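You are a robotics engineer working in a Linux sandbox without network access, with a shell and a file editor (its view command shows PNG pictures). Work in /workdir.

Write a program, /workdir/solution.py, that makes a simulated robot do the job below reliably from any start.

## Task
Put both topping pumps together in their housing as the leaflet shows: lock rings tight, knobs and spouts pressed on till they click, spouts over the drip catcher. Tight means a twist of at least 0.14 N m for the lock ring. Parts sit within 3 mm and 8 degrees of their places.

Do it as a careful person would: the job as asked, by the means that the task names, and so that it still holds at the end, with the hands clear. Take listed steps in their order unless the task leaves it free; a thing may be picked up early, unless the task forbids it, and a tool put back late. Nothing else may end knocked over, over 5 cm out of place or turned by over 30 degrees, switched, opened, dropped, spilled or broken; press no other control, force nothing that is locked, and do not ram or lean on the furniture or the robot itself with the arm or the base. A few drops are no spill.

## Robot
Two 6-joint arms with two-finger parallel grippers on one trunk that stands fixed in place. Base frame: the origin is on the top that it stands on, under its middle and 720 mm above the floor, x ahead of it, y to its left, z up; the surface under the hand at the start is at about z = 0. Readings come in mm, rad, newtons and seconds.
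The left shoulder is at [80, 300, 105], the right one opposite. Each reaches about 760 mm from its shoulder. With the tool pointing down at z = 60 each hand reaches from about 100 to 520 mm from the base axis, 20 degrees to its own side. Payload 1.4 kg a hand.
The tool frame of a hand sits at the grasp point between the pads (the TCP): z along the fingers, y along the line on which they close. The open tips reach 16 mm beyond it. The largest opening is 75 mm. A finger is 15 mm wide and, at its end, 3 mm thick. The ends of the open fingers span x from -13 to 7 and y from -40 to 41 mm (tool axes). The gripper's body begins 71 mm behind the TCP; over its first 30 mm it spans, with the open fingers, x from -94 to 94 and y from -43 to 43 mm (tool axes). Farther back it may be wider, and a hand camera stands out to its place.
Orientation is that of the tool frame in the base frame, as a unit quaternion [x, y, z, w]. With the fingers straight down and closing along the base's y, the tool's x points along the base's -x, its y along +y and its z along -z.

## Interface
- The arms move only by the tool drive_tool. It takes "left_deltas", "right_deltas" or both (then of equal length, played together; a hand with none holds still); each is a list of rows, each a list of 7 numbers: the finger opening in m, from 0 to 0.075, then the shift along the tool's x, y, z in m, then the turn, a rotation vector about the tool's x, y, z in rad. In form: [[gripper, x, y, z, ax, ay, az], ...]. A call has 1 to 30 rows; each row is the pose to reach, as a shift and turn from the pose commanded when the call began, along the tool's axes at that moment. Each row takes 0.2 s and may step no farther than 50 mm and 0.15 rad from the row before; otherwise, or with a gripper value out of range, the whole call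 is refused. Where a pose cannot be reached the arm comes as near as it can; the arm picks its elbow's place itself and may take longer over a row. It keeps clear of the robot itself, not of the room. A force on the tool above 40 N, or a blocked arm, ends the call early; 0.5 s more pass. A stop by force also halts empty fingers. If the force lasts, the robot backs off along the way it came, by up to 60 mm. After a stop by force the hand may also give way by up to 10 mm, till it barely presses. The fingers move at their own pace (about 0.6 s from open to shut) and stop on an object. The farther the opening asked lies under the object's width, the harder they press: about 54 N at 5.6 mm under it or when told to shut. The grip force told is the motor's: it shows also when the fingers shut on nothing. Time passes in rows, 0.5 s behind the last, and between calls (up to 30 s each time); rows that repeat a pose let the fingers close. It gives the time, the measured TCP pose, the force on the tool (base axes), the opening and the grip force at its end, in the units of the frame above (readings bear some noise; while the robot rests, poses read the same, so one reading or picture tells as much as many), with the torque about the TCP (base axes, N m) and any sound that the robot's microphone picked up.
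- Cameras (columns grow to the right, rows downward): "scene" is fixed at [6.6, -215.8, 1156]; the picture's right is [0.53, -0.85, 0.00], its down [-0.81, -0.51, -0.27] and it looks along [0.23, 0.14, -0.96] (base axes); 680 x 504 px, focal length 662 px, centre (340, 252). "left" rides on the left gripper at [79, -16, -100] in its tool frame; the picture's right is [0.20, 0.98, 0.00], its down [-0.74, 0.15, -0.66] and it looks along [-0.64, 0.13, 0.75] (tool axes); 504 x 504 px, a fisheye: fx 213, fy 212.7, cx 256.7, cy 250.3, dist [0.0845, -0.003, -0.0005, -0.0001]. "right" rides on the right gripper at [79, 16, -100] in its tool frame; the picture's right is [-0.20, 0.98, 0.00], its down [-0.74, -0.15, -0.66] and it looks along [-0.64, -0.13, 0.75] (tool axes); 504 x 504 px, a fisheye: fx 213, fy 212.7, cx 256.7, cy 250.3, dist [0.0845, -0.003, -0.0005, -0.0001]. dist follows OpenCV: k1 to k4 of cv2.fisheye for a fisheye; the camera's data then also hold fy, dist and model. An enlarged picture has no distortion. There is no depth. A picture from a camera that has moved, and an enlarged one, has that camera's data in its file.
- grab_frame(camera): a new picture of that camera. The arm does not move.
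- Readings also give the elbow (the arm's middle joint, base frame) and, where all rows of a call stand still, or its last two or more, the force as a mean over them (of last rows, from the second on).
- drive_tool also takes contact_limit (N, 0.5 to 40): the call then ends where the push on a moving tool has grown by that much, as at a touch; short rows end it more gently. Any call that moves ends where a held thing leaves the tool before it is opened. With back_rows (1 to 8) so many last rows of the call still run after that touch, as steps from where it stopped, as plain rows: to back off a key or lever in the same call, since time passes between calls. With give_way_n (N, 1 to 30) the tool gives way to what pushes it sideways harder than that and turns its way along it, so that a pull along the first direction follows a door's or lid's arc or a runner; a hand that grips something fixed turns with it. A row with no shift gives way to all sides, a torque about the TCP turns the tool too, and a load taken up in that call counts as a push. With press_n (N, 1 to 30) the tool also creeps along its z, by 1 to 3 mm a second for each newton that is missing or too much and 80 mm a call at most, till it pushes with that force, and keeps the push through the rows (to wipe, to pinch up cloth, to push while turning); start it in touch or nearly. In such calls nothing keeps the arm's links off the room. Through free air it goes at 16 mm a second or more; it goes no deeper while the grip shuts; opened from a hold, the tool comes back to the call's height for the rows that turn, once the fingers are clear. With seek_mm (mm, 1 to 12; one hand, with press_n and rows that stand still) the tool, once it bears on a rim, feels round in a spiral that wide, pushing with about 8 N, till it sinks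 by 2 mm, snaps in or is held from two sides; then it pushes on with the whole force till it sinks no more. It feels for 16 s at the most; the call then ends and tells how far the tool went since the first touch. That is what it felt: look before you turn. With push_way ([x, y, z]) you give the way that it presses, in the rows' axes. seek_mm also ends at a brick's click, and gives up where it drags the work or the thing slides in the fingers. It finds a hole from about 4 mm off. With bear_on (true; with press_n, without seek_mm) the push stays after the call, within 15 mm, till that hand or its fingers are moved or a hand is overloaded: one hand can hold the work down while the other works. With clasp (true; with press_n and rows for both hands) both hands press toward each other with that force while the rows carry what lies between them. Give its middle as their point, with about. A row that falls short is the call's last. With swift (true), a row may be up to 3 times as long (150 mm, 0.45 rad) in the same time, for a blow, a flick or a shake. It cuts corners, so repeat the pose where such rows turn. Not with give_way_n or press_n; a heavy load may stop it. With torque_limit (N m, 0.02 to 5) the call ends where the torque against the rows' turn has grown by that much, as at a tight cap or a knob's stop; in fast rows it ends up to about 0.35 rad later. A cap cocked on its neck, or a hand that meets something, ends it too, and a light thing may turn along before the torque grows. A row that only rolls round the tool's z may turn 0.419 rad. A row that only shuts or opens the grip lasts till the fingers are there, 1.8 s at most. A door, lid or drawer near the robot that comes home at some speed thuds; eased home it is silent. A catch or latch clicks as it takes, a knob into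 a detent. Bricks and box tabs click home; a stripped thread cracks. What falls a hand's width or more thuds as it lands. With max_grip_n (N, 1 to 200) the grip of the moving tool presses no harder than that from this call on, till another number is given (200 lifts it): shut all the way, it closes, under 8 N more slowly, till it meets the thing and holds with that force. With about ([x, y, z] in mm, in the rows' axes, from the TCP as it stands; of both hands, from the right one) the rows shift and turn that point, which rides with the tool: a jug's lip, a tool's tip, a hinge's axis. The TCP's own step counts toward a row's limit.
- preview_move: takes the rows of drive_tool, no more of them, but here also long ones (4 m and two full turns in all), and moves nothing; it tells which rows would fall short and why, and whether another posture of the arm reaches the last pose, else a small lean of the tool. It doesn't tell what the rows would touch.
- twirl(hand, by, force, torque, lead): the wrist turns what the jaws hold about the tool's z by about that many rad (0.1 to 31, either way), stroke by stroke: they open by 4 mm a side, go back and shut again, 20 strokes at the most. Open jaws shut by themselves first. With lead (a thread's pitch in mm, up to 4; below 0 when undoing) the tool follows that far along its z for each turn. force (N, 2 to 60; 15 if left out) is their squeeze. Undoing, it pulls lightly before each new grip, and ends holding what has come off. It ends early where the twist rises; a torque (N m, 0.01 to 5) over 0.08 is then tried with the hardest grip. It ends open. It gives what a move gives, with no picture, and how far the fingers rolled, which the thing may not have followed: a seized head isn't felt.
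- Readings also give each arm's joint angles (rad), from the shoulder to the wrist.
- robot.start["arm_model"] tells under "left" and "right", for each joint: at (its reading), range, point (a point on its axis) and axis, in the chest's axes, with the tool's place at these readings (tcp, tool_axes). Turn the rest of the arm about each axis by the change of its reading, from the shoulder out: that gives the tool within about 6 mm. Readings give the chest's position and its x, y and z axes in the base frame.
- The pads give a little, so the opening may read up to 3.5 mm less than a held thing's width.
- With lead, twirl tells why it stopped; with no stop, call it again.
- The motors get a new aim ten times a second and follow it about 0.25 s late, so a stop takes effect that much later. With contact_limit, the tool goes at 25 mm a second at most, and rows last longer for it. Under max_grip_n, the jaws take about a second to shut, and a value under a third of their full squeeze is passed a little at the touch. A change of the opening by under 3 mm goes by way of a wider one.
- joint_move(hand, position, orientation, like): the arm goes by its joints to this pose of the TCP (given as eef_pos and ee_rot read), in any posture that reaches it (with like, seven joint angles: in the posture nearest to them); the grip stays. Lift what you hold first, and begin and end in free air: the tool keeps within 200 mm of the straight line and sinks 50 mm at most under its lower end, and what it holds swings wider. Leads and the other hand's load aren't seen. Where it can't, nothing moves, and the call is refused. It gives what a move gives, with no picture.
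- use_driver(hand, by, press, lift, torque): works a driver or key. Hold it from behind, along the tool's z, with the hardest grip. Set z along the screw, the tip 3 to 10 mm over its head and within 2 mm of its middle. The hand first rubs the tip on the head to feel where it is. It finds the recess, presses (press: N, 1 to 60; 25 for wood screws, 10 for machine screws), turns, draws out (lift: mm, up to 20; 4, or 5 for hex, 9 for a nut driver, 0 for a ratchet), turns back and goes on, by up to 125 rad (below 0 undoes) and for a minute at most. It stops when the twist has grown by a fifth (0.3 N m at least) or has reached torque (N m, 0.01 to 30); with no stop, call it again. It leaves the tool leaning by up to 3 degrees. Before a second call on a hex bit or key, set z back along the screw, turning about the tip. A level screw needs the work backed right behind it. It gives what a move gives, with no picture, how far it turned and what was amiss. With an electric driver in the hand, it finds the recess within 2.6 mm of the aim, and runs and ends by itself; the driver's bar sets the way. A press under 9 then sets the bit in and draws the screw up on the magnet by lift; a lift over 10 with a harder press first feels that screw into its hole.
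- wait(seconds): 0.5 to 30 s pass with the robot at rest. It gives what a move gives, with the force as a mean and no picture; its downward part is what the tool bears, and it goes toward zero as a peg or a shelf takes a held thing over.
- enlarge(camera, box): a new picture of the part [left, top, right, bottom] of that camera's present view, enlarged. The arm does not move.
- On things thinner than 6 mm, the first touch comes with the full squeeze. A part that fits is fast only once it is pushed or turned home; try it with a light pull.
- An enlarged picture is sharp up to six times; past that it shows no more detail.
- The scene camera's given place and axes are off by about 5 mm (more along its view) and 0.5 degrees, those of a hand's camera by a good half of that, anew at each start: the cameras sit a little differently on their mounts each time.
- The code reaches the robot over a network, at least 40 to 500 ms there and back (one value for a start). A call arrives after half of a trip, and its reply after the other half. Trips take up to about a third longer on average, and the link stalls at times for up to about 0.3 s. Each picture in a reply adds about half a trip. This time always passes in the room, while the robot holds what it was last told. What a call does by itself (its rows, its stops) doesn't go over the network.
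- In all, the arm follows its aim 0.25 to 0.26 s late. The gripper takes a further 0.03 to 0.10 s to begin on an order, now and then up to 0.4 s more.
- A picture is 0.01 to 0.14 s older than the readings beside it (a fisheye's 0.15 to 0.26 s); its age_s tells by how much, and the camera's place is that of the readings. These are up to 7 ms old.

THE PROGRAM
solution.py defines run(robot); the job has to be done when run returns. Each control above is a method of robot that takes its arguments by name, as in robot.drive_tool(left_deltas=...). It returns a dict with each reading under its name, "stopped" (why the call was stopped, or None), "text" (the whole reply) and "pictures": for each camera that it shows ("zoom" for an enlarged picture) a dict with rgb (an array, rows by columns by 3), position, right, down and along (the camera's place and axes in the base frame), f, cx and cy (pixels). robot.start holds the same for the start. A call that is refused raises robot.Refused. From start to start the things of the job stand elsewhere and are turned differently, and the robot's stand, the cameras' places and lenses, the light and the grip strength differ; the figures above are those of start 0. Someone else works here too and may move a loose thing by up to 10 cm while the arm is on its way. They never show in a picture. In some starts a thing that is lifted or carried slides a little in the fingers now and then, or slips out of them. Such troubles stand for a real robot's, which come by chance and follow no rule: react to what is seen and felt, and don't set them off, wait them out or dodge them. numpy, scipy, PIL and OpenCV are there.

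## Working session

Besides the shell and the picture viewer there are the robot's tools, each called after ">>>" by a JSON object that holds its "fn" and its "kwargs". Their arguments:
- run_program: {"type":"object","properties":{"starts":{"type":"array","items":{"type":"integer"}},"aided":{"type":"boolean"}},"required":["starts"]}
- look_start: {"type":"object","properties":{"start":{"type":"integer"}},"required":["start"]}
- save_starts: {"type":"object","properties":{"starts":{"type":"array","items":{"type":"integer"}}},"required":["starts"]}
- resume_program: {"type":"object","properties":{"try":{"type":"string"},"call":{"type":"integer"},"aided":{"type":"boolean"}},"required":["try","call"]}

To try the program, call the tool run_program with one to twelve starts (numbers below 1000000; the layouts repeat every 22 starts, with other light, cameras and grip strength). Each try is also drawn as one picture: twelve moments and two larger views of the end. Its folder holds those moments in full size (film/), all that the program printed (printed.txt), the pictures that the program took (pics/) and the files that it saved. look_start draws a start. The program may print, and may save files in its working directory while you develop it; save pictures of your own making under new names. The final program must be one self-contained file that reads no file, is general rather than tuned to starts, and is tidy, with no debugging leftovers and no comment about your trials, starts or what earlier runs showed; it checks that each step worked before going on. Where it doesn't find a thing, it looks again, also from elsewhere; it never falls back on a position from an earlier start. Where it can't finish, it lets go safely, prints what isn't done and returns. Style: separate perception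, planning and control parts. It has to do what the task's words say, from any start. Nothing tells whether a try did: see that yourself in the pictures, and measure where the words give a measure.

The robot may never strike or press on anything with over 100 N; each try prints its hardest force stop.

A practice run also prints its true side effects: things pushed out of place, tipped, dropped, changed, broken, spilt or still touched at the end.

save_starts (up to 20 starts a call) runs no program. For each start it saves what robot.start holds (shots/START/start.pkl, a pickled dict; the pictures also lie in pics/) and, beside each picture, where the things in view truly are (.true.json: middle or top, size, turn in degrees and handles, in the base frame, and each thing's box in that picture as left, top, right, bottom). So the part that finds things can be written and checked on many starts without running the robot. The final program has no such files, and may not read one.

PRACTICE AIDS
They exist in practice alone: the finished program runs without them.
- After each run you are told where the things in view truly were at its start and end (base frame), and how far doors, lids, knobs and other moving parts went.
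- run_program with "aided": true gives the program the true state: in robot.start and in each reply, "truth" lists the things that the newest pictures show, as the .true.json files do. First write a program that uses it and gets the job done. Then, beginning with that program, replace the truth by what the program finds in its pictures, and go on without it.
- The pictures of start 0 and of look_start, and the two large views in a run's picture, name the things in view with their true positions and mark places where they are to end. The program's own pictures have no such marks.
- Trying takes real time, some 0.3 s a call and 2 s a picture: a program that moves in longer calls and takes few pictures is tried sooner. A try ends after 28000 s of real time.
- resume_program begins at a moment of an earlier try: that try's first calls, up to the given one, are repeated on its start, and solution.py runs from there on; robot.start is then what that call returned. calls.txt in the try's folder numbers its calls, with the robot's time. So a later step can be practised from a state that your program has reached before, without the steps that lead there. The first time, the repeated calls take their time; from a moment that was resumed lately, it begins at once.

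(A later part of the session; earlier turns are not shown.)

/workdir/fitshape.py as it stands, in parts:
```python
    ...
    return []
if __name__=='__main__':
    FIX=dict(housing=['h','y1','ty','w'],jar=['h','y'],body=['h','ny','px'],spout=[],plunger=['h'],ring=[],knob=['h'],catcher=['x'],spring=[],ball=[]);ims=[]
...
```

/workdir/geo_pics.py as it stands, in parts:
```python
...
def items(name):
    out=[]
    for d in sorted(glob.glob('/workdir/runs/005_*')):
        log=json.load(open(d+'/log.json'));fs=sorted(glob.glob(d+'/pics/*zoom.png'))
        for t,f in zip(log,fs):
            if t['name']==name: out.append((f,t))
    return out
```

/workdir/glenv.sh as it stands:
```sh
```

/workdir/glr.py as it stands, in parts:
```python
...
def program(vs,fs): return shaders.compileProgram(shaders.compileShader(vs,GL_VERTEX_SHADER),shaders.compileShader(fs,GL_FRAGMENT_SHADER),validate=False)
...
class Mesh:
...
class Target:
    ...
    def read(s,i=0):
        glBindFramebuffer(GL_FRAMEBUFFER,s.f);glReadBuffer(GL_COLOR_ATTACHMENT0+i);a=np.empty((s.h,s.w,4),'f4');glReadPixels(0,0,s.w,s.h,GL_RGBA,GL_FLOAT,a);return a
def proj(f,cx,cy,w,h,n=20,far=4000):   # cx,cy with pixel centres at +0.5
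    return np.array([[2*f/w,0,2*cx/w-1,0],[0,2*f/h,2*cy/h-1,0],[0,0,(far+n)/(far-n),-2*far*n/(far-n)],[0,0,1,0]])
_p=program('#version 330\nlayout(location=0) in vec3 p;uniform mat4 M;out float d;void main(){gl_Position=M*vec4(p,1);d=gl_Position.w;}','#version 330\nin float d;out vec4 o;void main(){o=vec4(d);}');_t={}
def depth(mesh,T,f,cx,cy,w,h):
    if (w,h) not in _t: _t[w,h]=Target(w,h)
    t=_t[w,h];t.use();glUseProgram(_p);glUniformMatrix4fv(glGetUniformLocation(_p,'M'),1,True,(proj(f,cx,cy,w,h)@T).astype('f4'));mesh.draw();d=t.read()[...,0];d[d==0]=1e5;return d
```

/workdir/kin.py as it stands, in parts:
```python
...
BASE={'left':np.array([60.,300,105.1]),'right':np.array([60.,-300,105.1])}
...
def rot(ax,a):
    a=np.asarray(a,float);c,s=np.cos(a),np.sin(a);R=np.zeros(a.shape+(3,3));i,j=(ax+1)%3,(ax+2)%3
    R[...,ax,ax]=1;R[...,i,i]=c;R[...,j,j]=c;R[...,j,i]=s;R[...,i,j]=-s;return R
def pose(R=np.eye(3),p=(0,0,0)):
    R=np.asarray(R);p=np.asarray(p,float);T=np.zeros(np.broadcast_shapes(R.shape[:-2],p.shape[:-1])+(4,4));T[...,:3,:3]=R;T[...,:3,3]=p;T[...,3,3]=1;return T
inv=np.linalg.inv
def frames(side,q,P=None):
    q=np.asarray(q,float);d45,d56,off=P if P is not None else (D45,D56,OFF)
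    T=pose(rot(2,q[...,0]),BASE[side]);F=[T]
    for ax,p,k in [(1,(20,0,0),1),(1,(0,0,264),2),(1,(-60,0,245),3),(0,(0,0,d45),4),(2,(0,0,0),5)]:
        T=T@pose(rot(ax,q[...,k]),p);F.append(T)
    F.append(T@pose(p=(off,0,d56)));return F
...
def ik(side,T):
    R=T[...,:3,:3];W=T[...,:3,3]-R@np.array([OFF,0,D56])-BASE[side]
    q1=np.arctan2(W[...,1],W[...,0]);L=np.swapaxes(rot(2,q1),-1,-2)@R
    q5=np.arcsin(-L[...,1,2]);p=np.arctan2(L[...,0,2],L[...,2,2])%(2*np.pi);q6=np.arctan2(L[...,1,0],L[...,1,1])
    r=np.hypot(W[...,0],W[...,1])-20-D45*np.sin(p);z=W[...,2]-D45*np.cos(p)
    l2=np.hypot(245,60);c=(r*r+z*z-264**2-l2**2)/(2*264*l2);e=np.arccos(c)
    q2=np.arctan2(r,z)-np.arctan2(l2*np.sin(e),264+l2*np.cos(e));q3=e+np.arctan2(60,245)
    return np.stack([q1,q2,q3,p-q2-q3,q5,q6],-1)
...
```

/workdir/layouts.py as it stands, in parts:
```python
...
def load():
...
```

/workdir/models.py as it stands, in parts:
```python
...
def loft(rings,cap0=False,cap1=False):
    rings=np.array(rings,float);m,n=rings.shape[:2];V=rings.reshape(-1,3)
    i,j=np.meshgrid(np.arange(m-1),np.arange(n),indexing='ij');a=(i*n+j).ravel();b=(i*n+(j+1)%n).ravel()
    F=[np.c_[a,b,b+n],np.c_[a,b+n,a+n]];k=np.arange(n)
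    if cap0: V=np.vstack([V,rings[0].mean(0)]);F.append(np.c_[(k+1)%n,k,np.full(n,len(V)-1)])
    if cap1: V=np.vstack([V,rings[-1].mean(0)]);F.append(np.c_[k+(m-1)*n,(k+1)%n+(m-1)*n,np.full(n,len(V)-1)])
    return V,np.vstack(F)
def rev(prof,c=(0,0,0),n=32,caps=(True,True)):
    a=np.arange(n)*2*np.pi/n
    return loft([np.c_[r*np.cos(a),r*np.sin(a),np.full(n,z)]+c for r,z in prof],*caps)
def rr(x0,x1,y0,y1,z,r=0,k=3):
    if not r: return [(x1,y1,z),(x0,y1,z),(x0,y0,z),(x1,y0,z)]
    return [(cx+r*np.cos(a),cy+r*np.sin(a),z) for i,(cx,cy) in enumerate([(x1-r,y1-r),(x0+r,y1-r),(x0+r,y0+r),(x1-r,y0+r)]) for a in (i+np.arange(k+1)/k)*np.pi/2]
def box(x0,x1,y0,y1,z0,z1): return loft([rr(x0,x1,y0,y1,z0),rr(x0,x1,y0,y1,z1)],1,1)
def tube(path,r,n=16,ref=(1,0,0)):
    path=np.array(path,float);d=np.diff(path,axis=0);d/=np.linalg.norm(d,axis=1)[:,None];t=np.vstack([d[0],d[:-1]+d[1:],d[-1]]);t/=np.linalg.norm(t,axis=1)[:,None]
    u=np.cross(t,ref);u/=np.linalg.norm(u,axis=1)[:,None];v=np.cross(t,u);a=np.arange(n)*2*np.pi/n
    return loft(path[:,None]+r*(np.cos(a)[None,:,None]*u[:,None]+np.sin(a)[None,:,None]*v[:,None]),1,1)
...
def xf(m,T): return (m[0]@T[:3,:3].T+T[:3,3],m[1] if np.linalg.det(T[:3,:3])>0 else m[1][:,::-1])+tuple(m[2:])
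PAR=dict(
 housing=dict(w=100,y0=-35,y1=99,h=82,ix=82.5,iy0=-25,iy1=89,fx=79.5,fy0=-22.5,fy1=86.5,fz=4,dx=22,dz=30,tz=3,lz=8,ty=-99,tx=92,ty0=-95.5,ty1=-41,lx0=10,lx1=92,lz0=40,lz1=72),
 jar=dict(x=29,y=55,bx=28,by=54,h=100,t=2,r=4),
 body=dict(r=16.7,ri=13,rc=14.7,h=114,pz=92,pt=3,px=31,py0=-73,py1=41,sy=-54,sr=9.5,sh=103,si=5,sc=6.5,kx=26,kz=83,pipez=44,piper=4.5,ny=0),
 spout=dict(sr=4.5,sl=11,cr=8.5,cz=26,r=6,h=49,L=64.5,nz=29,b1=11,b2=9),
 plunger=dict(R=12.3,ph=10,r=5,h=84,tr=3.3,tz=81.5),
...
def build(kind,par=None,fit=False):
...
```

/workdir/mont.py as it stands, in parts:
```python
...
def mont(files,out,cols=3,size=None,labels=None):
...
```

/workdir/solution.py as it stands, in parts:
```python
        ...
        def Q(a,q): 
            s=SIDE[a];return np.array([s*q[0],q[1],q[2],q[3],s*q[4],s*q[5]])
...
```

View /workdir/assets/leaflet.png

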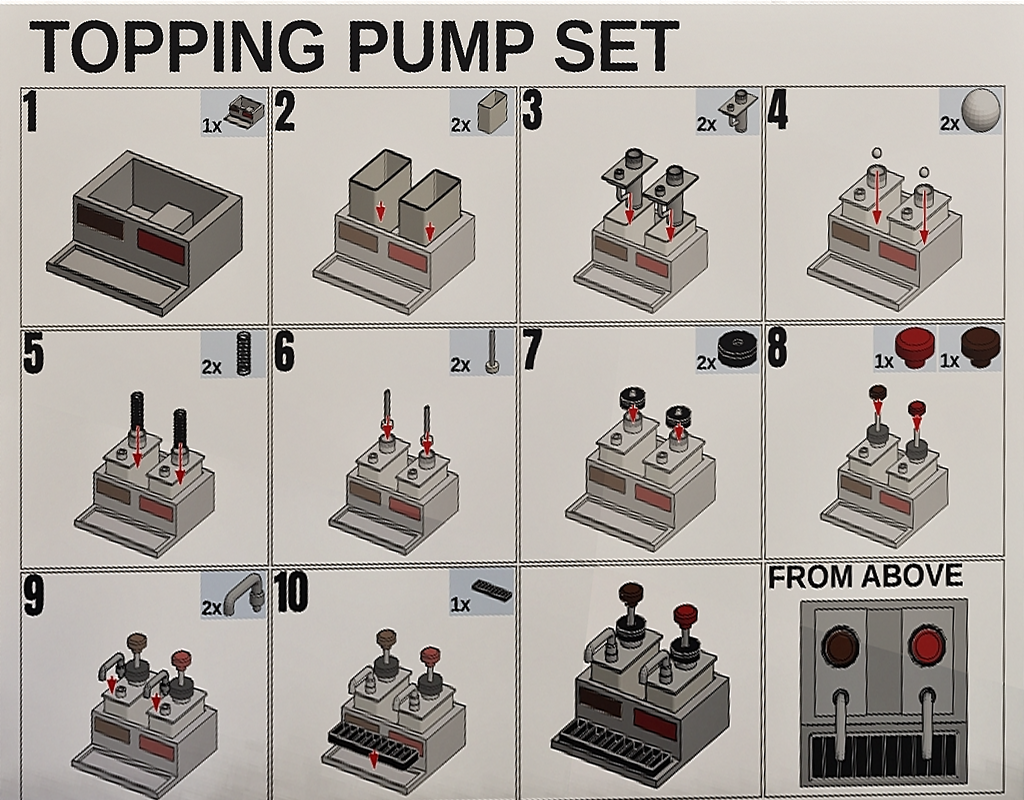

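View /tmp/m.png

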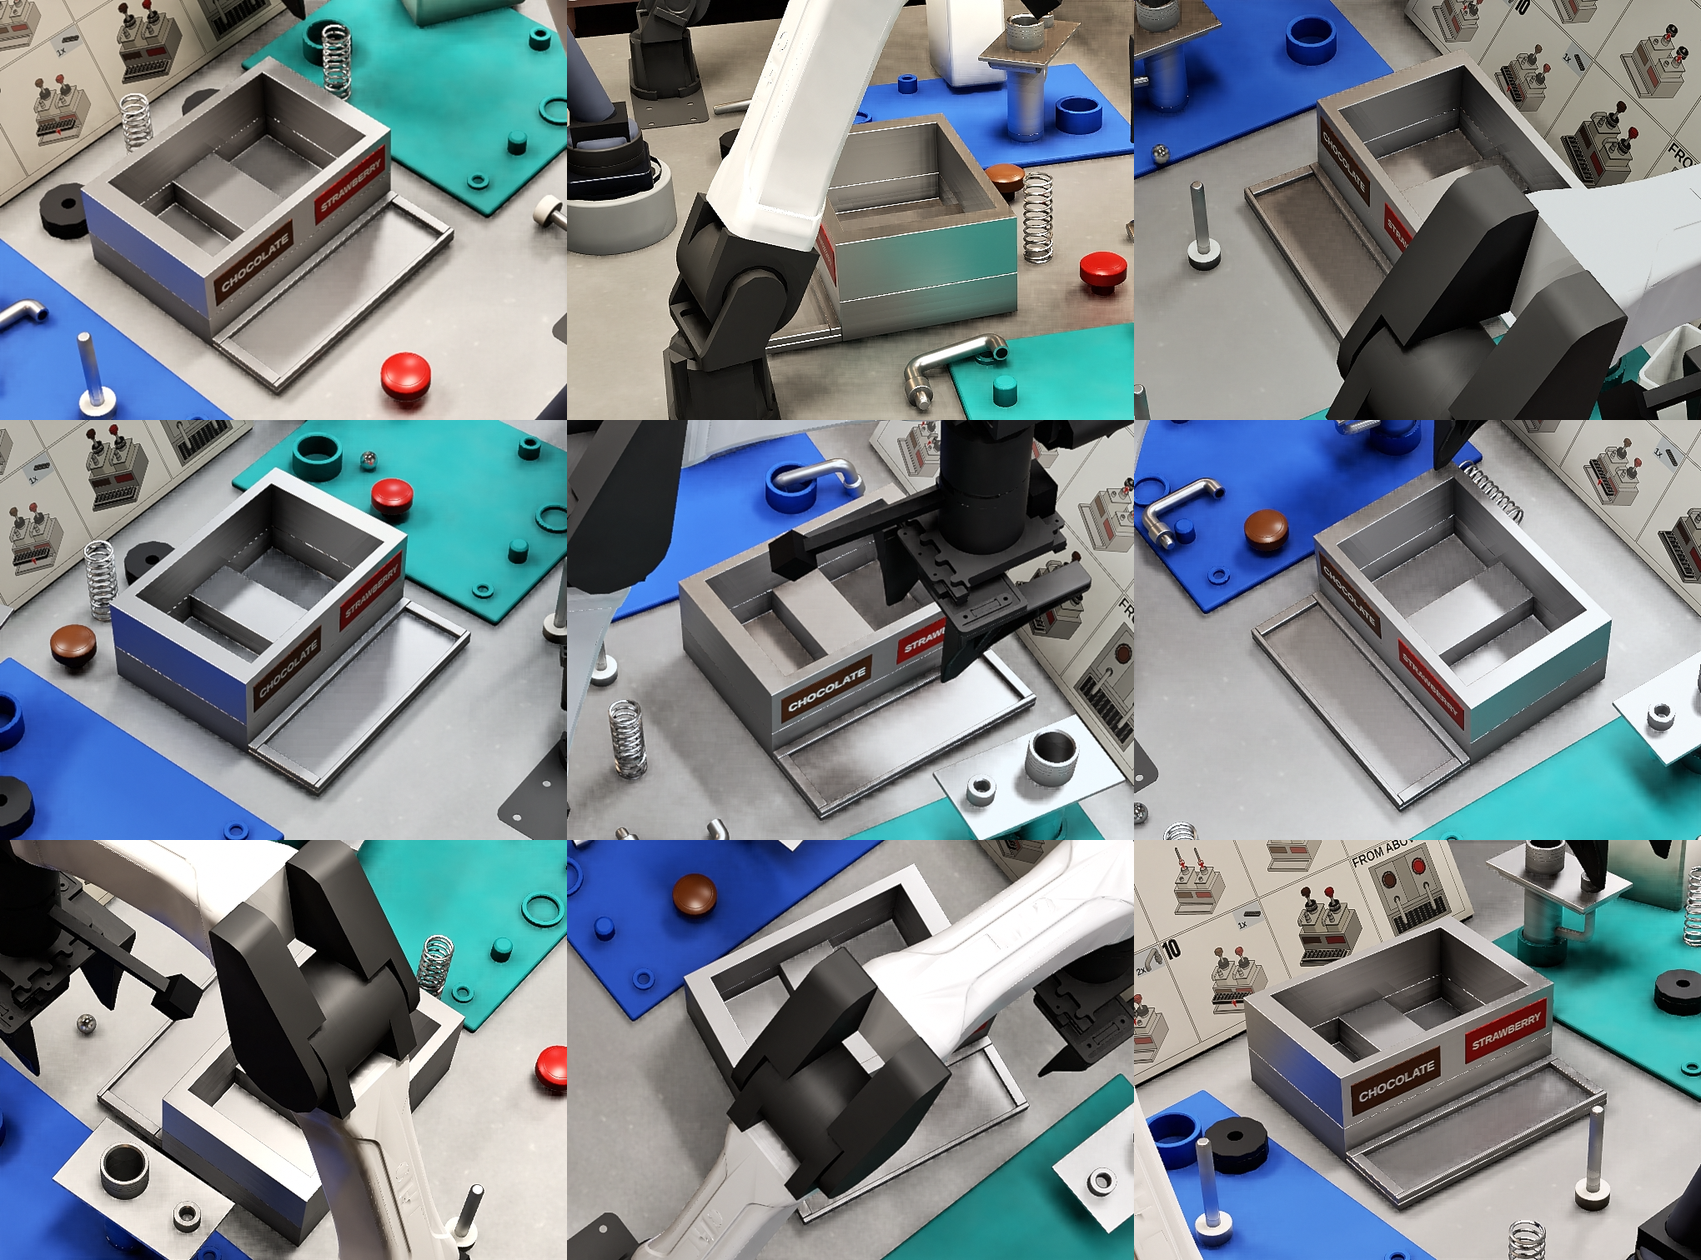

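View /tmp/m.png

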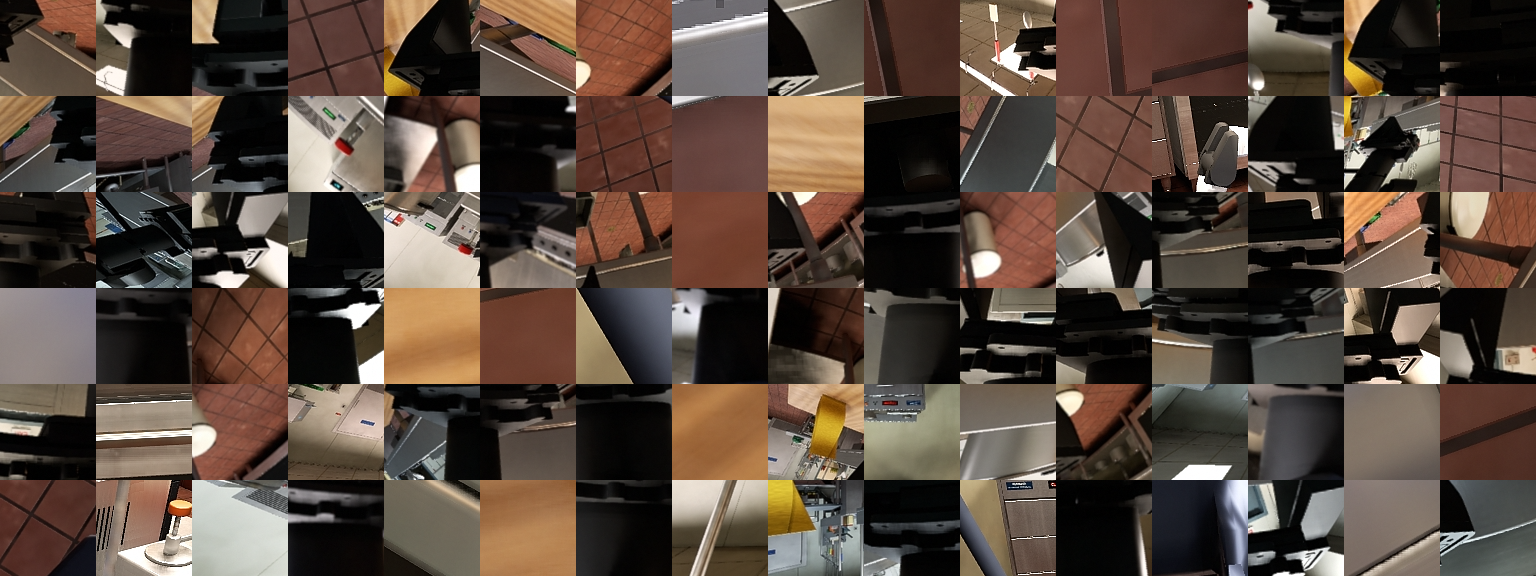

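```bash
cd /workdir && cat > kps.py <<'E'
import numpy as np
def quad(n,x,y0,y1,z,r): return [(n,(s*x,y,z),r) for s in(-1,1) for y in dict.fromkeys((y0,y1))]
def leaf(u,v): return ((u/1024-.5)*420,96.5-193*v/820,265*(1-v/820))
BOARD=quad('board corner',109,-139,139,7.5,6)+[('cup',(-48,91,30),27),('ball seat',(-88,-112,12),10),('spring peg',(-34,-112,24),10),('plunger seat',(26,-112,13),20),('spout seat',(88,-48,20),12),('spout rest',(88,-110,43),14)]
KP=dict(ball=[('ball',(0,0,8),9)],spring=[('spring end',(0,0,1),14),('spring end',(0,0,69),14)],
 plunger=[('rod tip',(0,0,84),7),('piston',(0,0,11.8),17)],ring=[('ring top',(0,0,17.6),28),('ring foot',(0,0,0),28)],
 brown=[('brown cap',(0,0,26),22),('knob foot',(0,0,0),29)],red=[('red cap',(0,0,26),22),('knob foot',(0,0,0),29)],
 spout=[('stub',(0,0,0),9),('collar',(0,0,17.6),12),('first bend',(0,0,48.3),14),('second bend',(0,-62.1,48.3),14),('nozzle',(0,-62.1,29.2),9)],
 body=[('neck',(0,0,114),19),('socket',(0,-54.3,102),12),('barrel foot',(0,0,0),20)]+quad('lid front',31,-73.1,-73.1,90.5,6)+quad('lid back',31,41,41,90.5,6),
 jar=quad('jar rim',27.3,-53.3,53.3,100,6)+quad('jar foot',27.5,-53.7,53.7,.5,5),catcher=quad('catcher corner',88.3,-24.3,24.3,19,6),
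 housing=quad('outer corner',100,-33.7,99,82,6)+quad('inner corner',82.2,-24,88.9,82,6)+quad('tray corner',100,-99,-99,10.7,6)+[('brown label',(-51.9,-34,57.1),20),('red label',(51.9,-34,57.1),20)],
 teal=BOARD,blue=[(n,(-p[0],p[1],p[2]),r) for n,p,r in BOARD],
 leaflet=[('step 1',leaf(21,87),15),('step 4',leaf(1003,87),15),('step 7',leaf(517,326),15),('step 10',leaf(270,568),15),('plan view',leaf(764,561),15)],
 finger=[('fingertip',(0,1.2,16),7)])
CLS=list(dict.fromkeys(n for k in KP.values() for n,p,r in k));K=len(CLS)
E
cat > synth.py <<'E'
import OpenGL;OpenGL.ERROR_CHECKING=False
import sys,time,pickle,cv2,numpy as np,glr,models,kin
from OpenGL.GL import *
from PIL import Image
from kin import rot,pose,inv,Rot
from models import box,rev,loft,rr,xf,tube
from kps import KP,CLS
cv2.setNumThreads(0)
rng=np.random.default_rng(int(sys.argv[1]) if __name__=='__main__' else 0);U=rng.uniform;Nn=rng.normal;ch=lambda p:rng.random()<p
LU=lambda a,b:np.exp(U(np.log(a),np.log(b)))
MATS='steel wire chrome white black ringblack red brown blue teal leaflet robot redlabel brownlabel seam table armwhite plate mast junk'.split()
VS='''#version 330
layout(location=0) in vec3 p;layout(location=1) in vec3 n;layout(location=2) in float m;
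uniform mat4 VP,M;uniform vec4 A[20];uniform vec2 B[20];out vec3 P,N,L;flat out vec4 a;flat out vec3 b;out float d;
void main(){L=p;P=(M*vec4(p,1)).xyz;N=mat3(M)*n;int i=int(m+.5);a=A[i];b=vec3(B[i],m);gl_Position=VP*vec4(P,1);d=gl_Position.w;}'''
FS='''#version 330
in vec3 P,N,L;flat in vec4 a;flat in vec3 b;in float d;uniform float id;uniform sampler2D leaf,lab,noi;
layout(location=0) out vec4 o;layout(location=1) out vec4 g;layout(location=2) out vec4 h;
void main(){vec3 c=a.rgb;int m=int(b.z+.5);
 if(m==10){if(abs(L.y+96.5-L.z*193./265.)<.5&&abs(L.x)<209.9){vec3 t=texture(leaf,vec2(L.x/420.+.5,1.-L.z/265.)).rgb;c*=t*t*1.9;}}
 else if(m==12||m==13){c=mix(c,vec3(.8),texture(lab,vec2((L.x-sign(L.x)*11.8)/160.4+.5,(71.4-L.z)/28.6)).r);}
 else if(b.y>0.){c*=1.+b.y*(textureLod(noi,m==15?L.xy/400.:vec2((L.x+L.y*.3)/2500.,(L.z+L.y*.7)/150.),0.).r-.5);}
 o=vec4(c,id);g=vec4(normalize(N),d);h=vec4(a.a,b.x,0,0);}'''
QV='#version 330\nout vec2 uv;void main(){uv=vec2(gl_VertexID==1?2:0,gl_VertexID==2?2:0);gl_Position=vec4(uv*2.-1.,0,1);}'
QF='''#version 330
in vec2 uv;uniform sampler2D G0,G1,G2,sky,gnd;uniform mat4 C;uniform vec4 ao,probe;uniform vec3 LD[3],LC[3],amb;uniform vec2 k;out vec4 o;
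void main(){vec4 a=texture(G0,uv),g=texture(G1,uv);vec2 h=texture(G2,uv).xy;if(g.w==0.){o=vec4(0);return;}
 vec3 X=vec3((uv-.5)*k.x,1)*g.w,P=(C*vec4(X,1)).xyz,V=normalize(C[3].xyz-P),N=g.xyz;if(dot(N,V)<-.3)N=-N;vec3 n=N*mat3(C);
 float s=0.,ph=fract(52.98*fract(dot(floor(gl_FragCoord.xy/ao.w),vec2(.0671,.00584))))*ao.z;
 vec2 e=vec2(cos(ph+k.y),sin(ph+k.y));mat2 tw=mat2(-.737,.675,-.675,-.737);
 for(int i=0;i<12;i++){float r=(float(i)+.5+ph*.1)/12.;vec2 q=uv+e*r*r*ao.x/g.w/k.x;e=tw*e;float w=textureLod(G1,q,0.).w;vec3 D=vec3((clamp(q,0.,1.)-.5)*k.x,1)*w-X;float l=length(D);s+=max(0.,dot(D,n)/(l+1.)-.15)*max(0.,1.-l/(1.8*ao.x));}
 float O=pow(max(0.,1.-s/9.),ao.y);
 vec3 R=reflect(-V,N),Q=mix(probe.xyz,P+vec3(0,0,15),probe.w);float lod=h.y*9.;
 vec3 E=textureLod(sky,.5+.5*R.xy/(1.+abs(R.z)),lod).rgb;vec2 t=Q.xy+R.xy*Q.z/max(-R.z,.25);
 E=mix(E,amb*textureLod(gnd,t/1600.+.5,lod*.7).rgb,smoothstep(-.02-h.y*.8,.02+h.y*.8,-R.z-.12));
 vec3 I=amb*mix(textureLod(gnd,(Q.xy+N.xy*170.)/1600.+.5,4.).rgb*.8,vec3(1),pow(.5+.5*clamp(N.z,-.999,1.),1.6)),S=vec3(0);float al=max(h.y*h.y,.03);al*=al;
 for(int i=0;i<3;i++){float l=max(0.,dot(N,LD[i])),c=dot(N,normalize(LD[i]+V)),dd=c*c*(al-1.)+1.;I+=LC[i]*l;S+=LC[i]*l*min(al/(dd*dd)*.25,12.);}
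 vec3 F=mix(vec3(.04),a.rgb,h.x);F+=(1.-F)*pow(1.-clamp(dot(N,V),0.,.999),5.)*(1.-h.y)*.7;
 o=vec4(a.rgb*(1.-h.x)*I+F*(E+S),O);}'''
PG=glr.program(VS,FS);PQ=glr.program(QV,QF);_l={}
def loc(p,n):
    if (p,n) not in _l: _l[p,n]=glGetUniformLocation(p,n)
    return _l[p,n]
TEX={}
def tex(unit,im,wrap=GL_CLAMP_TO_EDGE):
    glActiveTexture(GL_TEXTURE0+unit)
    if unit not in TEX: TEX[unit]=glGenTextures(1)
    glBindTexture(GL_TEXTURE_2D,TEX[unit]);u=im.dtype=='u1';im=np.ascontiguousarray(np.dstack([im,im[...,0]]))
    glTexImage2D(GL_TEXTURE_2D,0,GL_RGBA8 if u else GL_RGBA32F,im.shape[1],im.shape[0],0,GL_RGBA,GL_UNSIGNED_BYTE if u else GL_FLOAT,im);glGenerateMipmap(GL_TEXTURE_2D)
    for k,v in[(GL_TEXTURE_MIN_FILTER,GL_LINEAR_MIPMAP_NEAREST),(GL_TEXTURE_MAG_FILTER,GL_LINEAR),(GL_TEXTURE_WRAP_S,wrap),(GL_TEXTURE_WRAP_T,wrap)]: glTexParameteri(GL_TEXTURE_2D,k,v)
tex(5,np.array(Image.open('/workdir/assets/leaflet.png')));tex(6,np.array(Image.open('/workdir/assets/labels.png')))
n=cv2.GaussianBlur(Nn(size=(256,256)),(0,0),.6)*40+128
for i in range(50): cv2.ellipse(n,tuple(rng.integers(0,256,2).tolist()),(int(U(0,3)),int(U(0,1.5))),U(0,180),0,360,U(170,255),-1)
tex(7,np.dstack([n.clip(0,255).astype('u1')]*3),GL_REPEAT)
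glUseProgram(PG);[glUniform1i(loc(PG,k),i) for k,i in(('leaf',5),('lab',6),('noi',7))]
glUseProgram(PQ);[glUniform1i(loc(PQ,k),i) for i,k in enumerate('G0 G1 G2 sky gnd'.split())]
BG=np.load('/workdir/assets/bg.npy')
MESH={k:[glr.Mesh(models.build(k),MATS)] for k in 'housing jar catcher body spout plunger ring red brown spring ball leaflet finger palm'.split()}
KPV={}
for k in('blue','teal'):
    MESH[k]=[]
    for i in range(8):
        p=dict(models.PAR['board'])
        for a in 'ch ah bh hh sh'.split(): p[a]=8+(p[a]-8)*U(.8,1.25)
        for a,b in(('cr','ci'),('ar','ai'),('hr','hi'),('sr','si'),('rw','nw'),('rh','nz'),('br','rd')): s=U(.93,1.07);p[a]*=s;p[b]*=s
        m=glr.Mesh(models.build(k,p),MATS);MESH[k].append(m);zs=[7.5]*4+[p[a] for a in 'ch ah bh hh sh'.split()]+[p['rh']-2];KPV[m]=[(n,(q[0],q[1],z),r) for (n,q,r),z in zip(KP[k],zs)]
def mk(parts): return glr.Mesh([(m[0],m[1],mat) for m,mat in parts],MATS)
cylx=lambda r,a,b,c=(0,0,0):xf(rev([(r,a),(r,b)],n=20),pose(rot(1,np.pi/2),c));cyly=lambda r,a,b,c=(0,0,0):xf(rev([(r,a),(r,b)],n=20),pose(rot(0,-np.pi/2),c))
CAM={'left':pose(np.array([[.2,.98,0],[-.74,.15,-.66],[-.64,.13,.75]]).T,(79,-16,-100)),'right':pose(np.array([[-.2,.98,0],[-.74,-.15,-.66],[-.64,-.13,.75]]).T,(79,16,-100))}
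for a,C in CAM.items():
    C[:3,:3]=Rot.from_matrix(C[:3,:3]).as_matrix();MESH['cam'+a]=[mk([(xf(box(-11,11,-11,11,-23,-1),C),'robot'),(tube([(-15,0,-120),(C@[0,0,-14,1])[:3]],7,4,(0,1,1)),'robot')])]
MESH['l4']=[mk([(cylx(29,-100,-32,(0,0,74)),'robot'),(box(-70,20,-35,-25,-25,80),'robot'),(cyly(29,-30,30),'robot')])]
MESH['l3']=[mk([(loft([rr(-60-w,-60+w,-w,w,z,8) for z,w in[(45,32),(90,24),(170,22),(220,30)]],1,1),'armwhite'),(box(-92,0,22,45,-25,50),'robot'),(box(-92,0,-45,-22,-25,50),'robot')])]
MESH['l2']=[mk([(loft([rr(-w,w,-w,w,z,8) for z,w in[(50,32),(90,25),(170,25),(215,32)]],1,1),'armwhite'),(cyly(32,-30,30,(0,0,264)),'robot'),(box(-32,32,-32,32,215,260),'robot'),(box(-32,32,-32,32,0,50),'robot'),(cyly(33,-45,45),'robot')])]
MESH['base']=[mk([(rev([(42,3),(38,12),(36,55),(44,58),(44,75)],n=12),'robot'),(loft([rr(-35,35,-100,100,z,6) for z in(0,2)],1,1),'plate')]+[(rev([(3.3,2),(3.3,2.1)],(x,y,0),12),'table') for x in(-20,20) for y in(-90,-50,50,90)])]
MESH['mast']=[mk([(rev([(52,0),(52,30),(48,32)]),'steel'),(loft([rr(-37,37,-37,37,z,10) for z in(30,50)],1,1),'mast'),(rev([(33,50),(33,70)]),'mast'),(box(-24,24,-24,24,70,100),'robot'),(tube([(0,0,90),(-120,0,700)],19,16,(0,1,0)),'mast')])]
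MESH['table']=[mk([(loft([rr(-140,660,-600,600,z,10) for z in(-30,0)],1,1),'table')])]
MESH['junk']=[mk([((box(0,U(5,50),0,U(5,50),0,U(3,40)) if ch(.5) else rev([(r,0),(r*U(.5,1),U(3,50))])),str(rng.choice(['junk','junk','robot','armwhite','mast'])))]) for r in U(3,28,24)]
def rz(a): return pose(rot(2,a))
def tr(x,y,z): return pose(p=(x,y,z))
def jit(p,a): return pose(Rot.from_rotvec(Nn(0,a,3)).as_matrix(),Nn(0,p,3))
spin=lambda:rz(U(0,7))
RAD=dict(ball=10,spring=16,plunger=16,ring=25,red=19,brown=19,spout=36,body=52,jar=55,catcher=75)
def lying(k):
    if ch(.06): return Rot.random(random_state=rng).as_matrix()
    if k=='spout' and ch(.85): return rot(1,rng.choice([-1,1])*np.radians(92))@jit(0,.05 if ch(.6) else .3)[:3,:3]
    if k in('spring','plunger','body','jar') and ch(.1 if k=='jar' else .3): return rot(0,np.radians(96 if k=='plunger' else 90 if k!='body' else U(55,95)))@rot(2,U(0,7) if k!='jar' else np.pi/2)
    if k in('red','brown','ring') and ch(.25): return rot(0,np.pi if ch(.7) else 1.05)
    return rot(0,U(.05,.3))@rot(2,U(0,7)) if ch(.2) else np.eye(3)
DOWN=pose(np.diag([-1.,1,-1]))
def grasp(k):
    "tool in the part's frame, and the opening"
    t=pose(rot(1,Nn(0,.25) if ch(.35) else U(-1.6,1.6) if ch(.5) else U(-1,1)));fl=rz(np.pi*rng.integers(2))
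    if k=='spout':
        if ch(.5): return tr(0,-U(0,45),48)@fl@DOWN@t,11
        if ch(.5): return tr(0,0,U(15,35))@spin()@DOWN@pose(rot(1,rng.choice([-1,1])*U(.5,1.7))),13
        return tr(0,-U(12,45),48)@pose(rot(1,U(-1.7,1.7)))@fl@DOWN@pose(rot(1,Nn(0,.4))),11
    if k=='jar' and ch(.3): return fl@tr(28,U(-30,30),U(88,100))@rz(np.pi*rng.integers(2))@DOWN@t,2
    p,w,s=dict(ball=((0,0,U(8,17)),15,1),spring=((0,0,U(35,68)),23,1),plunger=((0,0,U(45,82)),9,1),ring=((0,0,U(9,20)),45,1),red=((0,0,U(17,28)),35,1),brown=((0,0,U(17,28)),35,1),
      body=((0,0,U(104,116)),33,1) if ch(.6) else((0,U(-40,10),U(88,97)),61,0),jar=((0,U(-30,30),U(85,102)),57,0),catcher=((U(-30,30),0,U(14,24)),51,0))[k]
    return tr(*p)@(spin() if s else fl@rz(np.pi/2*(k=='catcher')))@DOWN@t@tr(Nn(0,1.5),0,-U(0,8)),w
def scene():
    O=[];hands=[]
    def add(k,T): O.append((k,MESH[k][rng.integers(len(MESH[k]))],T));return len(O)-1
    hy=U(-230,190);H=tr(U(180,390),hy,0)@(rz(-np.pi/2+Nn(0,.1)) if ch(.6) else spin());add('table',tr(0,hy,0));add('housing',H);add('leaflet',tr(U(540,600),hy,0)@rz(-np.pi/2+Nn(0,.06)));add('mast',tr(0,0,0))
    boards=[]
    for k,s in(('blue',1),('teal',-1)): T=tr(U(290,340),hy+s*U(235,260),0)@rz(-np.pi/2+Nn(0,.06));add(k,T);boards.append(T)
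    used=[(H@[x,y,0,1])[:2].tolist()+[58] for x in(-55,0,55) for y in(-55,0,55)]+[[0,0,55],[60,300,55],[60,-300,55]]+[[570,hy+y,90] for y in(-130,0,130)];todo=[]
    st=rng.integers(0,10)
    for s,kn in((-1,'brown'),(1,'red')):
        n=max(0,st-rng.integers(2));J=H@tr(s*52,32.4,10.6)@jit(.3,.004);B=J@tr(0,16,12)@jit(.3,.004);pz=U(76,100);rn=U(99,112) if ch(.5) else 100.5
        seq=[('jar',J),('body',B),('ball',B@tr(0,0,6)),('spring',B@tr(0,0,pz-70)@spin()),('plunger',B@tr(0,0,pz)@jit(0,.02*(n==5))),('ring',B@tr(0,0,rn)@spin()),(kn,B@tr(0,0,pz+U(70,78))),('spout',B@tr(0,-54.3,91.4+U(0,5)*ch(.3))@rz(Nn(0,.1)))]
        for k,T in seq[:n]: add(k,T)
        if n<8: todo.append(seq[n])
    T=H@tr(0,-67.5,6.2)
    if st>=8 and ch(.5): add('catcher',T)
    elif st>=7: todo.append(('catcher',T))
    loose=[]
    for k in rng.permutation(['catcher']*2+['jar']*2+['body']*3+['spout']*5+['ball','spring','plunger']*4+['ring']*3+['red','brown']*2):
        k=str(k);m=MESH[k][0];R=rot(2,U(0,7))@lying(k);r=RAD[k] if R[2,2]>.9 or k not in('spring','plunger') else 34
        for t in range(12):
            p=np.array([U(-40,620),hy+U(-560,560)]);u=np.array(used)
            if (np.linalg.norm(u[:,:2]-p,axis=1)>u[:,2]+r-3).all():
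                used.append([*p,r]);z=8*any((abs((inv(b)@[*p,0,1])[:2])<(110+r*.3,140+r*.3)).all() for b in boards)-(m.tri.reshape(-1,3)@R[2]).min();loose.append(add(k,pose(R,[*(p-(R@m.c)[:2]),z])));break
    for i in range(rng.integers(5)): add('junk',tr(U(-100,620),hy+U(-560,560),0)@spin())
    for j,a in enumerate(rng.permutation(['left','right'])):
        a=str(a);add('base',tr(60,kin.BASE[a][1],0));held=None
        for t in range(30):
            mode=rng.random()
            if j==0 and todo and mode<.8:
                k,T=todo[rng.integers(len(todo))];up=U(0,1)*dict(jar=130,body=140,ball=60,spring=100,plunger=70).get(k,50);T=T@tr(0,0,up+dict(ball=100,spring=45).get(k,0))@jit(.3+up*.06,.03);G,w=grasp(k);G=T@G;held=(k,T)
            elif mode<.4:
                k=str(rng.choice(list(RAD)));T=tr(U(100,450),hy+rng.choice([-1,1])*U(200,500),U(20,180))@spin()@pose(lying(k))@jit(0,.2);G,w=grasp(k);G=T@G;held=(k,T)
            else:
                k,m,T=O[rng.choice(loose)];held=None;w=U(min(RAD[k]*2+8,70),75);G=pose(p=(T@[*m.c,1])[:3])@spin()@DOWN@jit(0,.35)@tr(Nn(0,6),Nn(0,4),-LU(8,200)-m.rad*.6)
            if (G@CAM[a])[2,3]>30 and G[2,2]<.15 and all(np.linalg.norm(G[:3,3]-h[1][:3,3])>170 for h in hands): break
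        hi=add(*held) if held else None;w+=U(-1,1);add('palm',G);ci=add('cam'+a,G);add('finger',G@tr(0,w/2,0));add('finger',G@np.diag([1.,-1,1,1])@tr(0,w/2,0))
        with np.errstate(all='ignore'): q=kin.ik(a,G)
        if np.isfinite(q).all() and abs(q[3])<2:
            F=kin.frames(a,q);add('l4',F[3]);add('l3',F[2]);add('l2',F[1])
        else:
            T=G@tr(-44,0,-166)@spin()@pose(rot(0,Nn(0,.4)))@tr(0,0,-74);add('l4',T);add('l3',T@pose(rot(1,-U(0,1.5)))@tr(60,0,-245))
        hands.append((a,G,hi,ci))
    kp=[(i,CLS.index(n),*(T@[*p,1])[:3],r) for i,(k,m,T) in enumerate(O) for n,p,r in KPV.get(m,KP.get(k,[]))]
    return O,hands,np.array(kp),boards,H
def look(boards,H):
    col=lambda c,s=.12:np.array(c)*np.exp(Nn(0,s,3))*LU(.8,1.25);g=lambda v:col([v]*3,.015);steel=g(.62);tb=g(LU(.3,.6));blue=col((.02,.11,.62));teal=col((.01,.38,.34),.08);ro=U(.25,.48)
    T=dict(steel=(steel,U(.8,1),ro,U(0,.35)),wire=(g(.7),U(.8,1),U(.2,.4),0),chrome=(g(.65),1,U(.02,.16),0),white=(col((.8,.79,.74),.02),0,U(.3,.6),0),black=(g(LU(.008,.03)),0,U(.35,.6),0),ringblack=(g(LU(.008,.035)),0,U(.3,.55),0),
      red=(col((.62,.015,.015)),0,U(.2,.4),0),brown=(col((.2,.045,.012),.08),0,U(.2,.4),0),blue=(blue,0,U(.45,.8),0),teal=(teal,0,U(.45,.8),0),leaflet=(col((.66,.65,.6),.03),0,.8,0),robot=(g(LU(.006,.04)),0,U(.35,.7),0),
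      redlabel=(col((.5,.02,.025)),0,.6,0),brownlabel=(col((.11,.035,.015)),0,.6,0),seam=(steel*LU(.3,2),U(.3,1),ro,0),table=(tb,U(0,.7),U(.4,.7),U(0,.35)),armwhite=(g(.8),0,.4,0),plate=(g(LU(.03,.2)),0,.5,0),mast=(col((.05,.06,.1)),0,.4,0),junk=(col([.25]*3,.8).clip(0,.9),0,.5,0))
    glUseProgram(PG);glUniform4fv(loc(PG,'A'),20,np.float32([[*T[m][0],T[m][1]] for m in MATS]));glUniform2fv(loc(PG,'B'),20,np.float32([T[m][2:] for m in MATS]))
    G=np.empty((128,128,3),'f4');G[:]=tb*U(.5,1.3)
    for b,c in zip(boards,(blue,teal)): cv2.fillConvexPoly(G,np.int32((np.c_[rr(-110,110,-140,140,0),np.ones(4)]@b.T)[:,:2]*.08+64),(c*U(.8,1.5)).tolist())
    for i in range(14): cv2.circle(G,tuple(rng.integers(20,120,2).tolist()),int(U(1,6)),g(LU(.02,.9)).tolist(),-1)
    tex(4,G);amb=col([1,1,1],.04)*LU(.35,1)
    S=cv2.resize(backdrop(192),(128,128)).astype('f4')/255;S=S*S*U(.3,1.6);y,x=np.mgrid[-1:1:128j,-1:1:128j];w=np.clip((U(.45,.8)-np.hypot(x,y))*8,U(0,.6),1)[...,None];S=(S*(1-w)+w*col((1,.93,.85),.05)*LU(.12,.8)).astype('f4')
    for i in range(rng.integers(3,11)): cv2.ellipse(S,tuple(Nn(64,24,2).astype(int).tolist()),(int(U(2,8)),int(U(1,4))),U(0,180),0,360,(col((1,.95,.88),.06)*LU(2,22)).tolist(),-1)
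    tex(3,(S*amb).astype('f4'));glUseProgram(PQ);D=Nn(0,.55,(3,3))+[0,0,1];D/=np.linalg.norm(D,axis=1)[:,None]
    glUniform3fv(loc(PQ,'LD'),3,D.astype('f4'));glUniform3fv(loc(PQ,'LC'),3,np.float32([col((1,.97,.92),.05)*LU(.03,.7) for i in range(3)]));glUniform3f(loc(PQ,'amb'),*amb);glUniform4f(loc(PQ,'probe'),*(H[:2,3]+Nn(0,80,2)),U(100,300),U(.5,1) if ch(.75) else U(0,.5))
def backdrop(n):
    b=[np.rot90(BG[i],rng.integers(4)) for i in rng.integers(len(BG),size=4)]
    return cv2.resize(np.ascontiguousarray(b[0]) if ch(.3) else np.vstack([np.hstack(b[:2]),np.hstack(b[2:])]),(n,n))
SZ=192;TG={n:(glr.Target(n,n,3),glr.Target(n,n)) for n in(192,256)};EV=glGenVertexArrays(1)
def aim(o,p):
    z=(p-o)/np.linalg.norm(p-o);x=np.cross(z,Nn(size=3));x/=np.linalg.norm(x);return pose(np.c_[x,np.cross(z,x),z],o)
WK=dict(ball=2.5,spring=1.2,plunger=1.2,ring=1,red=.8,brown=.8,spout=.6,body=.5,jar=.3,catcher=.4,housing=.6,teal=.12,blue=.12,leaflet=.25,finger=.5)
def view(O,hands,kp,H):
    w=np.array([WK[O[int(i)][0]] for i in kp[:,0]])*np.where((np.linalg.norm(kp[:,2:4]-H[:2,3],axis=1)<130)&(kp[:,4]>100),3,1);skip=-1
    if ch(.36):
        a,G,hi,skip=hands[rng.integers(2)];C=G@CAM[a]@jit(2,.01);o=C[:3,3];X=(kp[:,2:5]-o)@C[:3,:3];d=np.linalg.norm(X,axis=1);w=w*(X[:,2]>.55*d)*(X[:,1]<.35*d)/d**3*np.where(kp[:,0]==hi,3,1)+1e-15
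        p=kp[rng.choice(len(kp),p=w/w.sum()),2:5];d=np.linalg.norm(p-o);f=U(200,270) if ch(.6) else max(210,d/LU(.28,1))
    else:
        p=kp[rng.choice(len(kp),p=w/w.sum()),2:5]
        if ch(.55): d=LU(160,600);el=np.arcsin(U(.15,1));f=U(200,270) if ch(.6) else max(210,d/LU(.35,1.2))
        else: d=U(850,2000);el=np.arcsin(U(.5,1));f=d/LU(.35,2.2)
        az=U(0,7);o=p+d*np.array([np.cos(az)*np.cos(el),np.sin(az)*np.cos(el),np.sin(el)])
    C=aim(o,p);return aim(o,p+C[:3,:2]@U(-60,60,2)*d/f),f,skip
GY,GX=np.mgrid[:SZ,:SZ].astype('f4')-(SZ-1)/2
def render(O,kp,C,f,skip):
    fish=f<400;n=256 if fish or ch(.4) else 192;r=SZ/2/f;k=2*r/(1-r*r/2) if fish else 2*r;fp=n/k;A,B=TG[n];Ci=inv(C)
    A.use();glUseProgram(PG);glUniformMatrix4fv(loc(PG,'VP'),1,True,(glr.proj(fp,n/2,n/2,n,n)@Ci).astype('f4'))
    c=np.array([T[:3,:3]@m.c+T[:3,3] for _,m,T in O])@Ci[:3,:3].T+Ci[:3,3]
    for i in np.argsort(c[:,2]+1e4*(np.arange(len(O))==0)):
        _,m,T=O[i]
        if i==skip or (abs(c[i,:2]).max()-c[i,2]*k/2)/np.hypot(1,k/2)>m.rad: continue
        glUniformMatrix4fv(loc(PG,'M'),1,True,T.astype('f4'));glUniform1f(loc(PG,'id'),i+1);m.draw()
    B.use();glUseProgram(PQ)
    for i in range(3): glActiveTexture(GL_TEXTURE0+i);glBindTexture(GL_TEXTURE_2D,A.tex[i])
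    glUniformMatrix4fv(loc(PQ,'C'),1,True,C.astype('f4'));glUniform2f(loc(PQ,'k'),k,U(0,7));glUniform4f(loc(PQ,'ao'),LU(20,120),U(.5,3.5),6.28,rng.choice([1,1,2]));glBindVertexArray(EV);glDrawArrays(GL_TRIANGLES,0,3)
    im=B.read();ids=A.read(0)[...,3];g=A.read(1);D=np.ascontiguousarray(g[...,3]);L=[]
    X=kp[:,2:5]@Ci[:3,:3].T+Ci[:3,3];d=np.linalg.norm(X,axis=1);up=fp*X[:,:2]/X[:,2:]+(n-1)/2;uo=(2*f*X[:,:2]/(d+X[:,2])[:,None] if fish else f*X[:,:2]/X[:,2:])+(SZ-1)/2
    for j in np.nonzero((X[:,2]>25)&(abs(uo-(SZ-1)/2)<SZ/2+3).all(1))[0]:
        rho=kp[j,5];s=X[j,2]/fp;a,b=np.clip(up[j]-rho/s*1.2,0,n).astype(int),np.clip(up[j]+rho/s*1.2+2,0,n).astype(int);y,x=np.nonzero(ids[a[1]:b[1],a[0]:b[0]]==kp[j,0]+1);y+=a[1];x+=a[0];z=D[y,x]
        v=(((x-(n-1)/2)*z/fp-X[j,0])**2+((y-(n-1)/2)*z/fp-X[j,1])**2+(z-X[j,2])**2<rho*rho).sum()*s*s/(np.pi*rho*rho);sc=(d[j]+X[j,2])/2/f if fish else X[j,2]/f
        if v>.025: L.append((kp[j,1],*uo[j],sc,v>.09 and sc<3.2))
    if not any(l[4] for l in L) and ch(.9): return
    ao=cv2.bilateralFilter(np.ascontiguousarray(im[...,3]),5,.35,3) if ch(.5) else cv2.GaussianBlur(np.ascontiguousarray(im[...,3]),(0,0),U(.8,2))
    ao=ao*np.exp(cv2.resize(Nn(0,U(0,.22),(rng.integers(2,7),)*2).astype('f4'),(n,n),interpolation=cv2.INTER_CUBIC))
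    if ch(.6):
        e=np.zeros((n,n),'f4');N=g[...,:3];e[1:,1:]=(np.einsum('ijk,ijk->ij',N[1:,1:],N[:-1,:-1])<.6)&(ids[1:,1:]==ids[:-1,:-1]);ao*=np.exp(e*(rng.random((n,n),'f4')<U(.2,.8))*np.float32(U(-.7,.7)))
    im=cv2.cvtColor(im,cv2.COLOR_RGBA2RGB)*cv2.merge([ao]*3);fg=ids>0
    if fg.mean()<.05: return
    im*=np.float32(LU(.35,1.9)/(.35**.5*(im[::4,::4][fg[::4,::4]].mean()+.02)**.5)*.45)
    im=cv2.max(im,1e-5);im=im*(2.51*im+.03)/(im*(2.43*im+.59)+.14) if ch(.6) else im*1.25/(1+.3*im)
    im=cv2.convertScaleAbs(cv2.pow(im,1/U(1.6,2.4)),alpha=255)
    if not fg.all(): im=np.where(fg[...,None],im,backdrop(n))
    if fish: s=fp/f/(1-(GX*GX+GY*GY)/(4*f*f));im=cv2.remap(im,(GX*s+(n-1)/2).astype('f4'),(GY*s+(n-1)/2).astype('f4'),cv2.INTER_LINEAR,borderMode=cv2.BORDER_REPLICATE)
    elif n!=SZ: im=cv2.resize(im,(SZ,SZ),interpolation=cv2.INTER_AREA)
    return im,np.float32(L).reshape(-1,5)
def stream():
    while 1:
        O,hands,kp,boards,H=scene()
        for i in range(12):
            if i%4==0: look(boards,H)
            r=render(O,kp,*view(O,hands,kp,H))
            if r: yield r
def draw(im,L,s=2):
    im=cv2.resize(im,None,fx=s,fy=s,interpolation=cv2.INTER_CUBIC)
    for c,u,v,sc,ok in L: p=(int((u+.5)*s),int((v+.5)*s));cv2.circle(im,p,2,(255,0,255) if ok else(255,255,0),-1);cv2.putText(im,str(int(c)),p,0,.35,(0,255,0))
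    return im
if __name__=='__main__':
    n=int(sys.argv[2]);S=stream();t=time.time()
    if n<100:
        from mont import mont
        R=[next(S) for i in range(n*3)];print((time.time()-t)/n/3);mont([draw(*r,1.5) for r in R[::3]],'/tmp/m.png',6)
    else:
        for b in range(n//1000):
            R=[next(S) for i in range(1000)];pickle.dump([(cv2.imencode('.jpg',im[...,::-1],[cv2.IMWRITE_JPEG_QUALITY,95,cv2.IMWRITE_JPEG_SAMPLING_FACTOR,cv2.IMWRITE_JPEG_SAMPLING_FACTOR_444])[1].tobytes(),L) for im,L in R],open(f'/workdir/data/s{sys.argv[1]}_{b}.pkl','wb'));print(b,time.time()-t,flush=True)
E
mkdir -p data; . ./glenv.sh; cat glenv.sh; LP_NUM_THREADS=0 OPENBLAS_NUM_THREADS=1 python3 synth.py 1 30
```

```text
  File "/workdir/synth.py", line 2, in <module>
    import sys,time,pickle,cv2,numpy as np,glr,models,kin
  File "/workdir/glr.py", line 1, in <module>
    import os,ctypes,numpy as np,mujoco,atexit
    from mujoco.rendering.classic.renderer import Renderer  # pytype: disable=import-error
    ^^^^^^^^^^^^^^^^^^^^^^^^^^^^^^^^^^^^^^^^^^^^^^^^^^^^^^
    from mujoco.rendering.classic import gl_context
    from mujoco.egl import GLContext as _GLContext
    from mujoco.egl import egl_ext as EGL
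    from OpenGL import EGL
    from OpenGL.EGL.VERSION.EGL_1_0 import *
    from OpenGL.raw.EGL.VERSION.EGL_1_0 import *
    @_f
     ^^
    return _p.createFunction( function,_p.PLATFORM.EGL,'EGL_VERSION_EGL_1_0',error_checker=_errors._error_checker)
                                                                                           ^^^^^^^^^^^^^^^^^^^^^^
AttributeError: module 'OpenGL.raw.EGL._errors' has no attribute '_error_checker'. Did you mean: '_ErrorChecker'?
```

View /tmp/m.png

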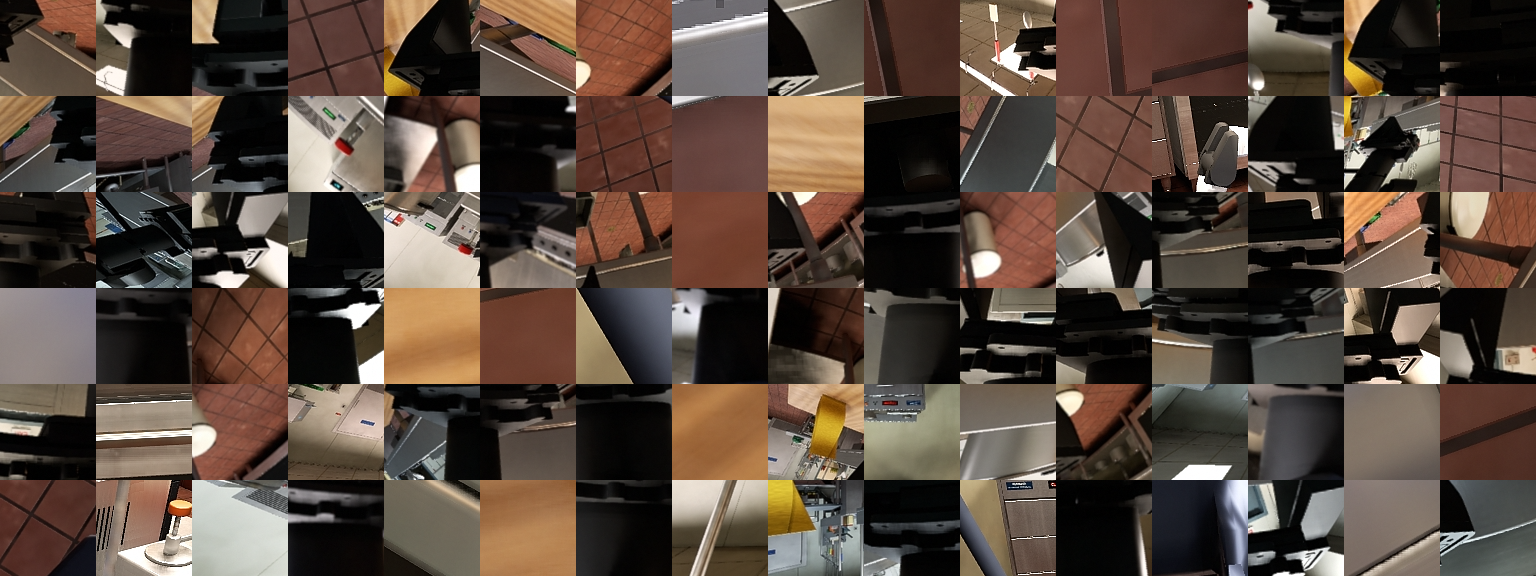

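```bash
cd /workdir && sed -i 1d synth.py; . ./glenv.sh; rm /tmp/m.png; LP_NUM_THREADS=0 OPENBLAS_NUM_THREADS=1 python3 synth.py 1 30 2>&1 | tail
```

```text
0.020867541101243763
```

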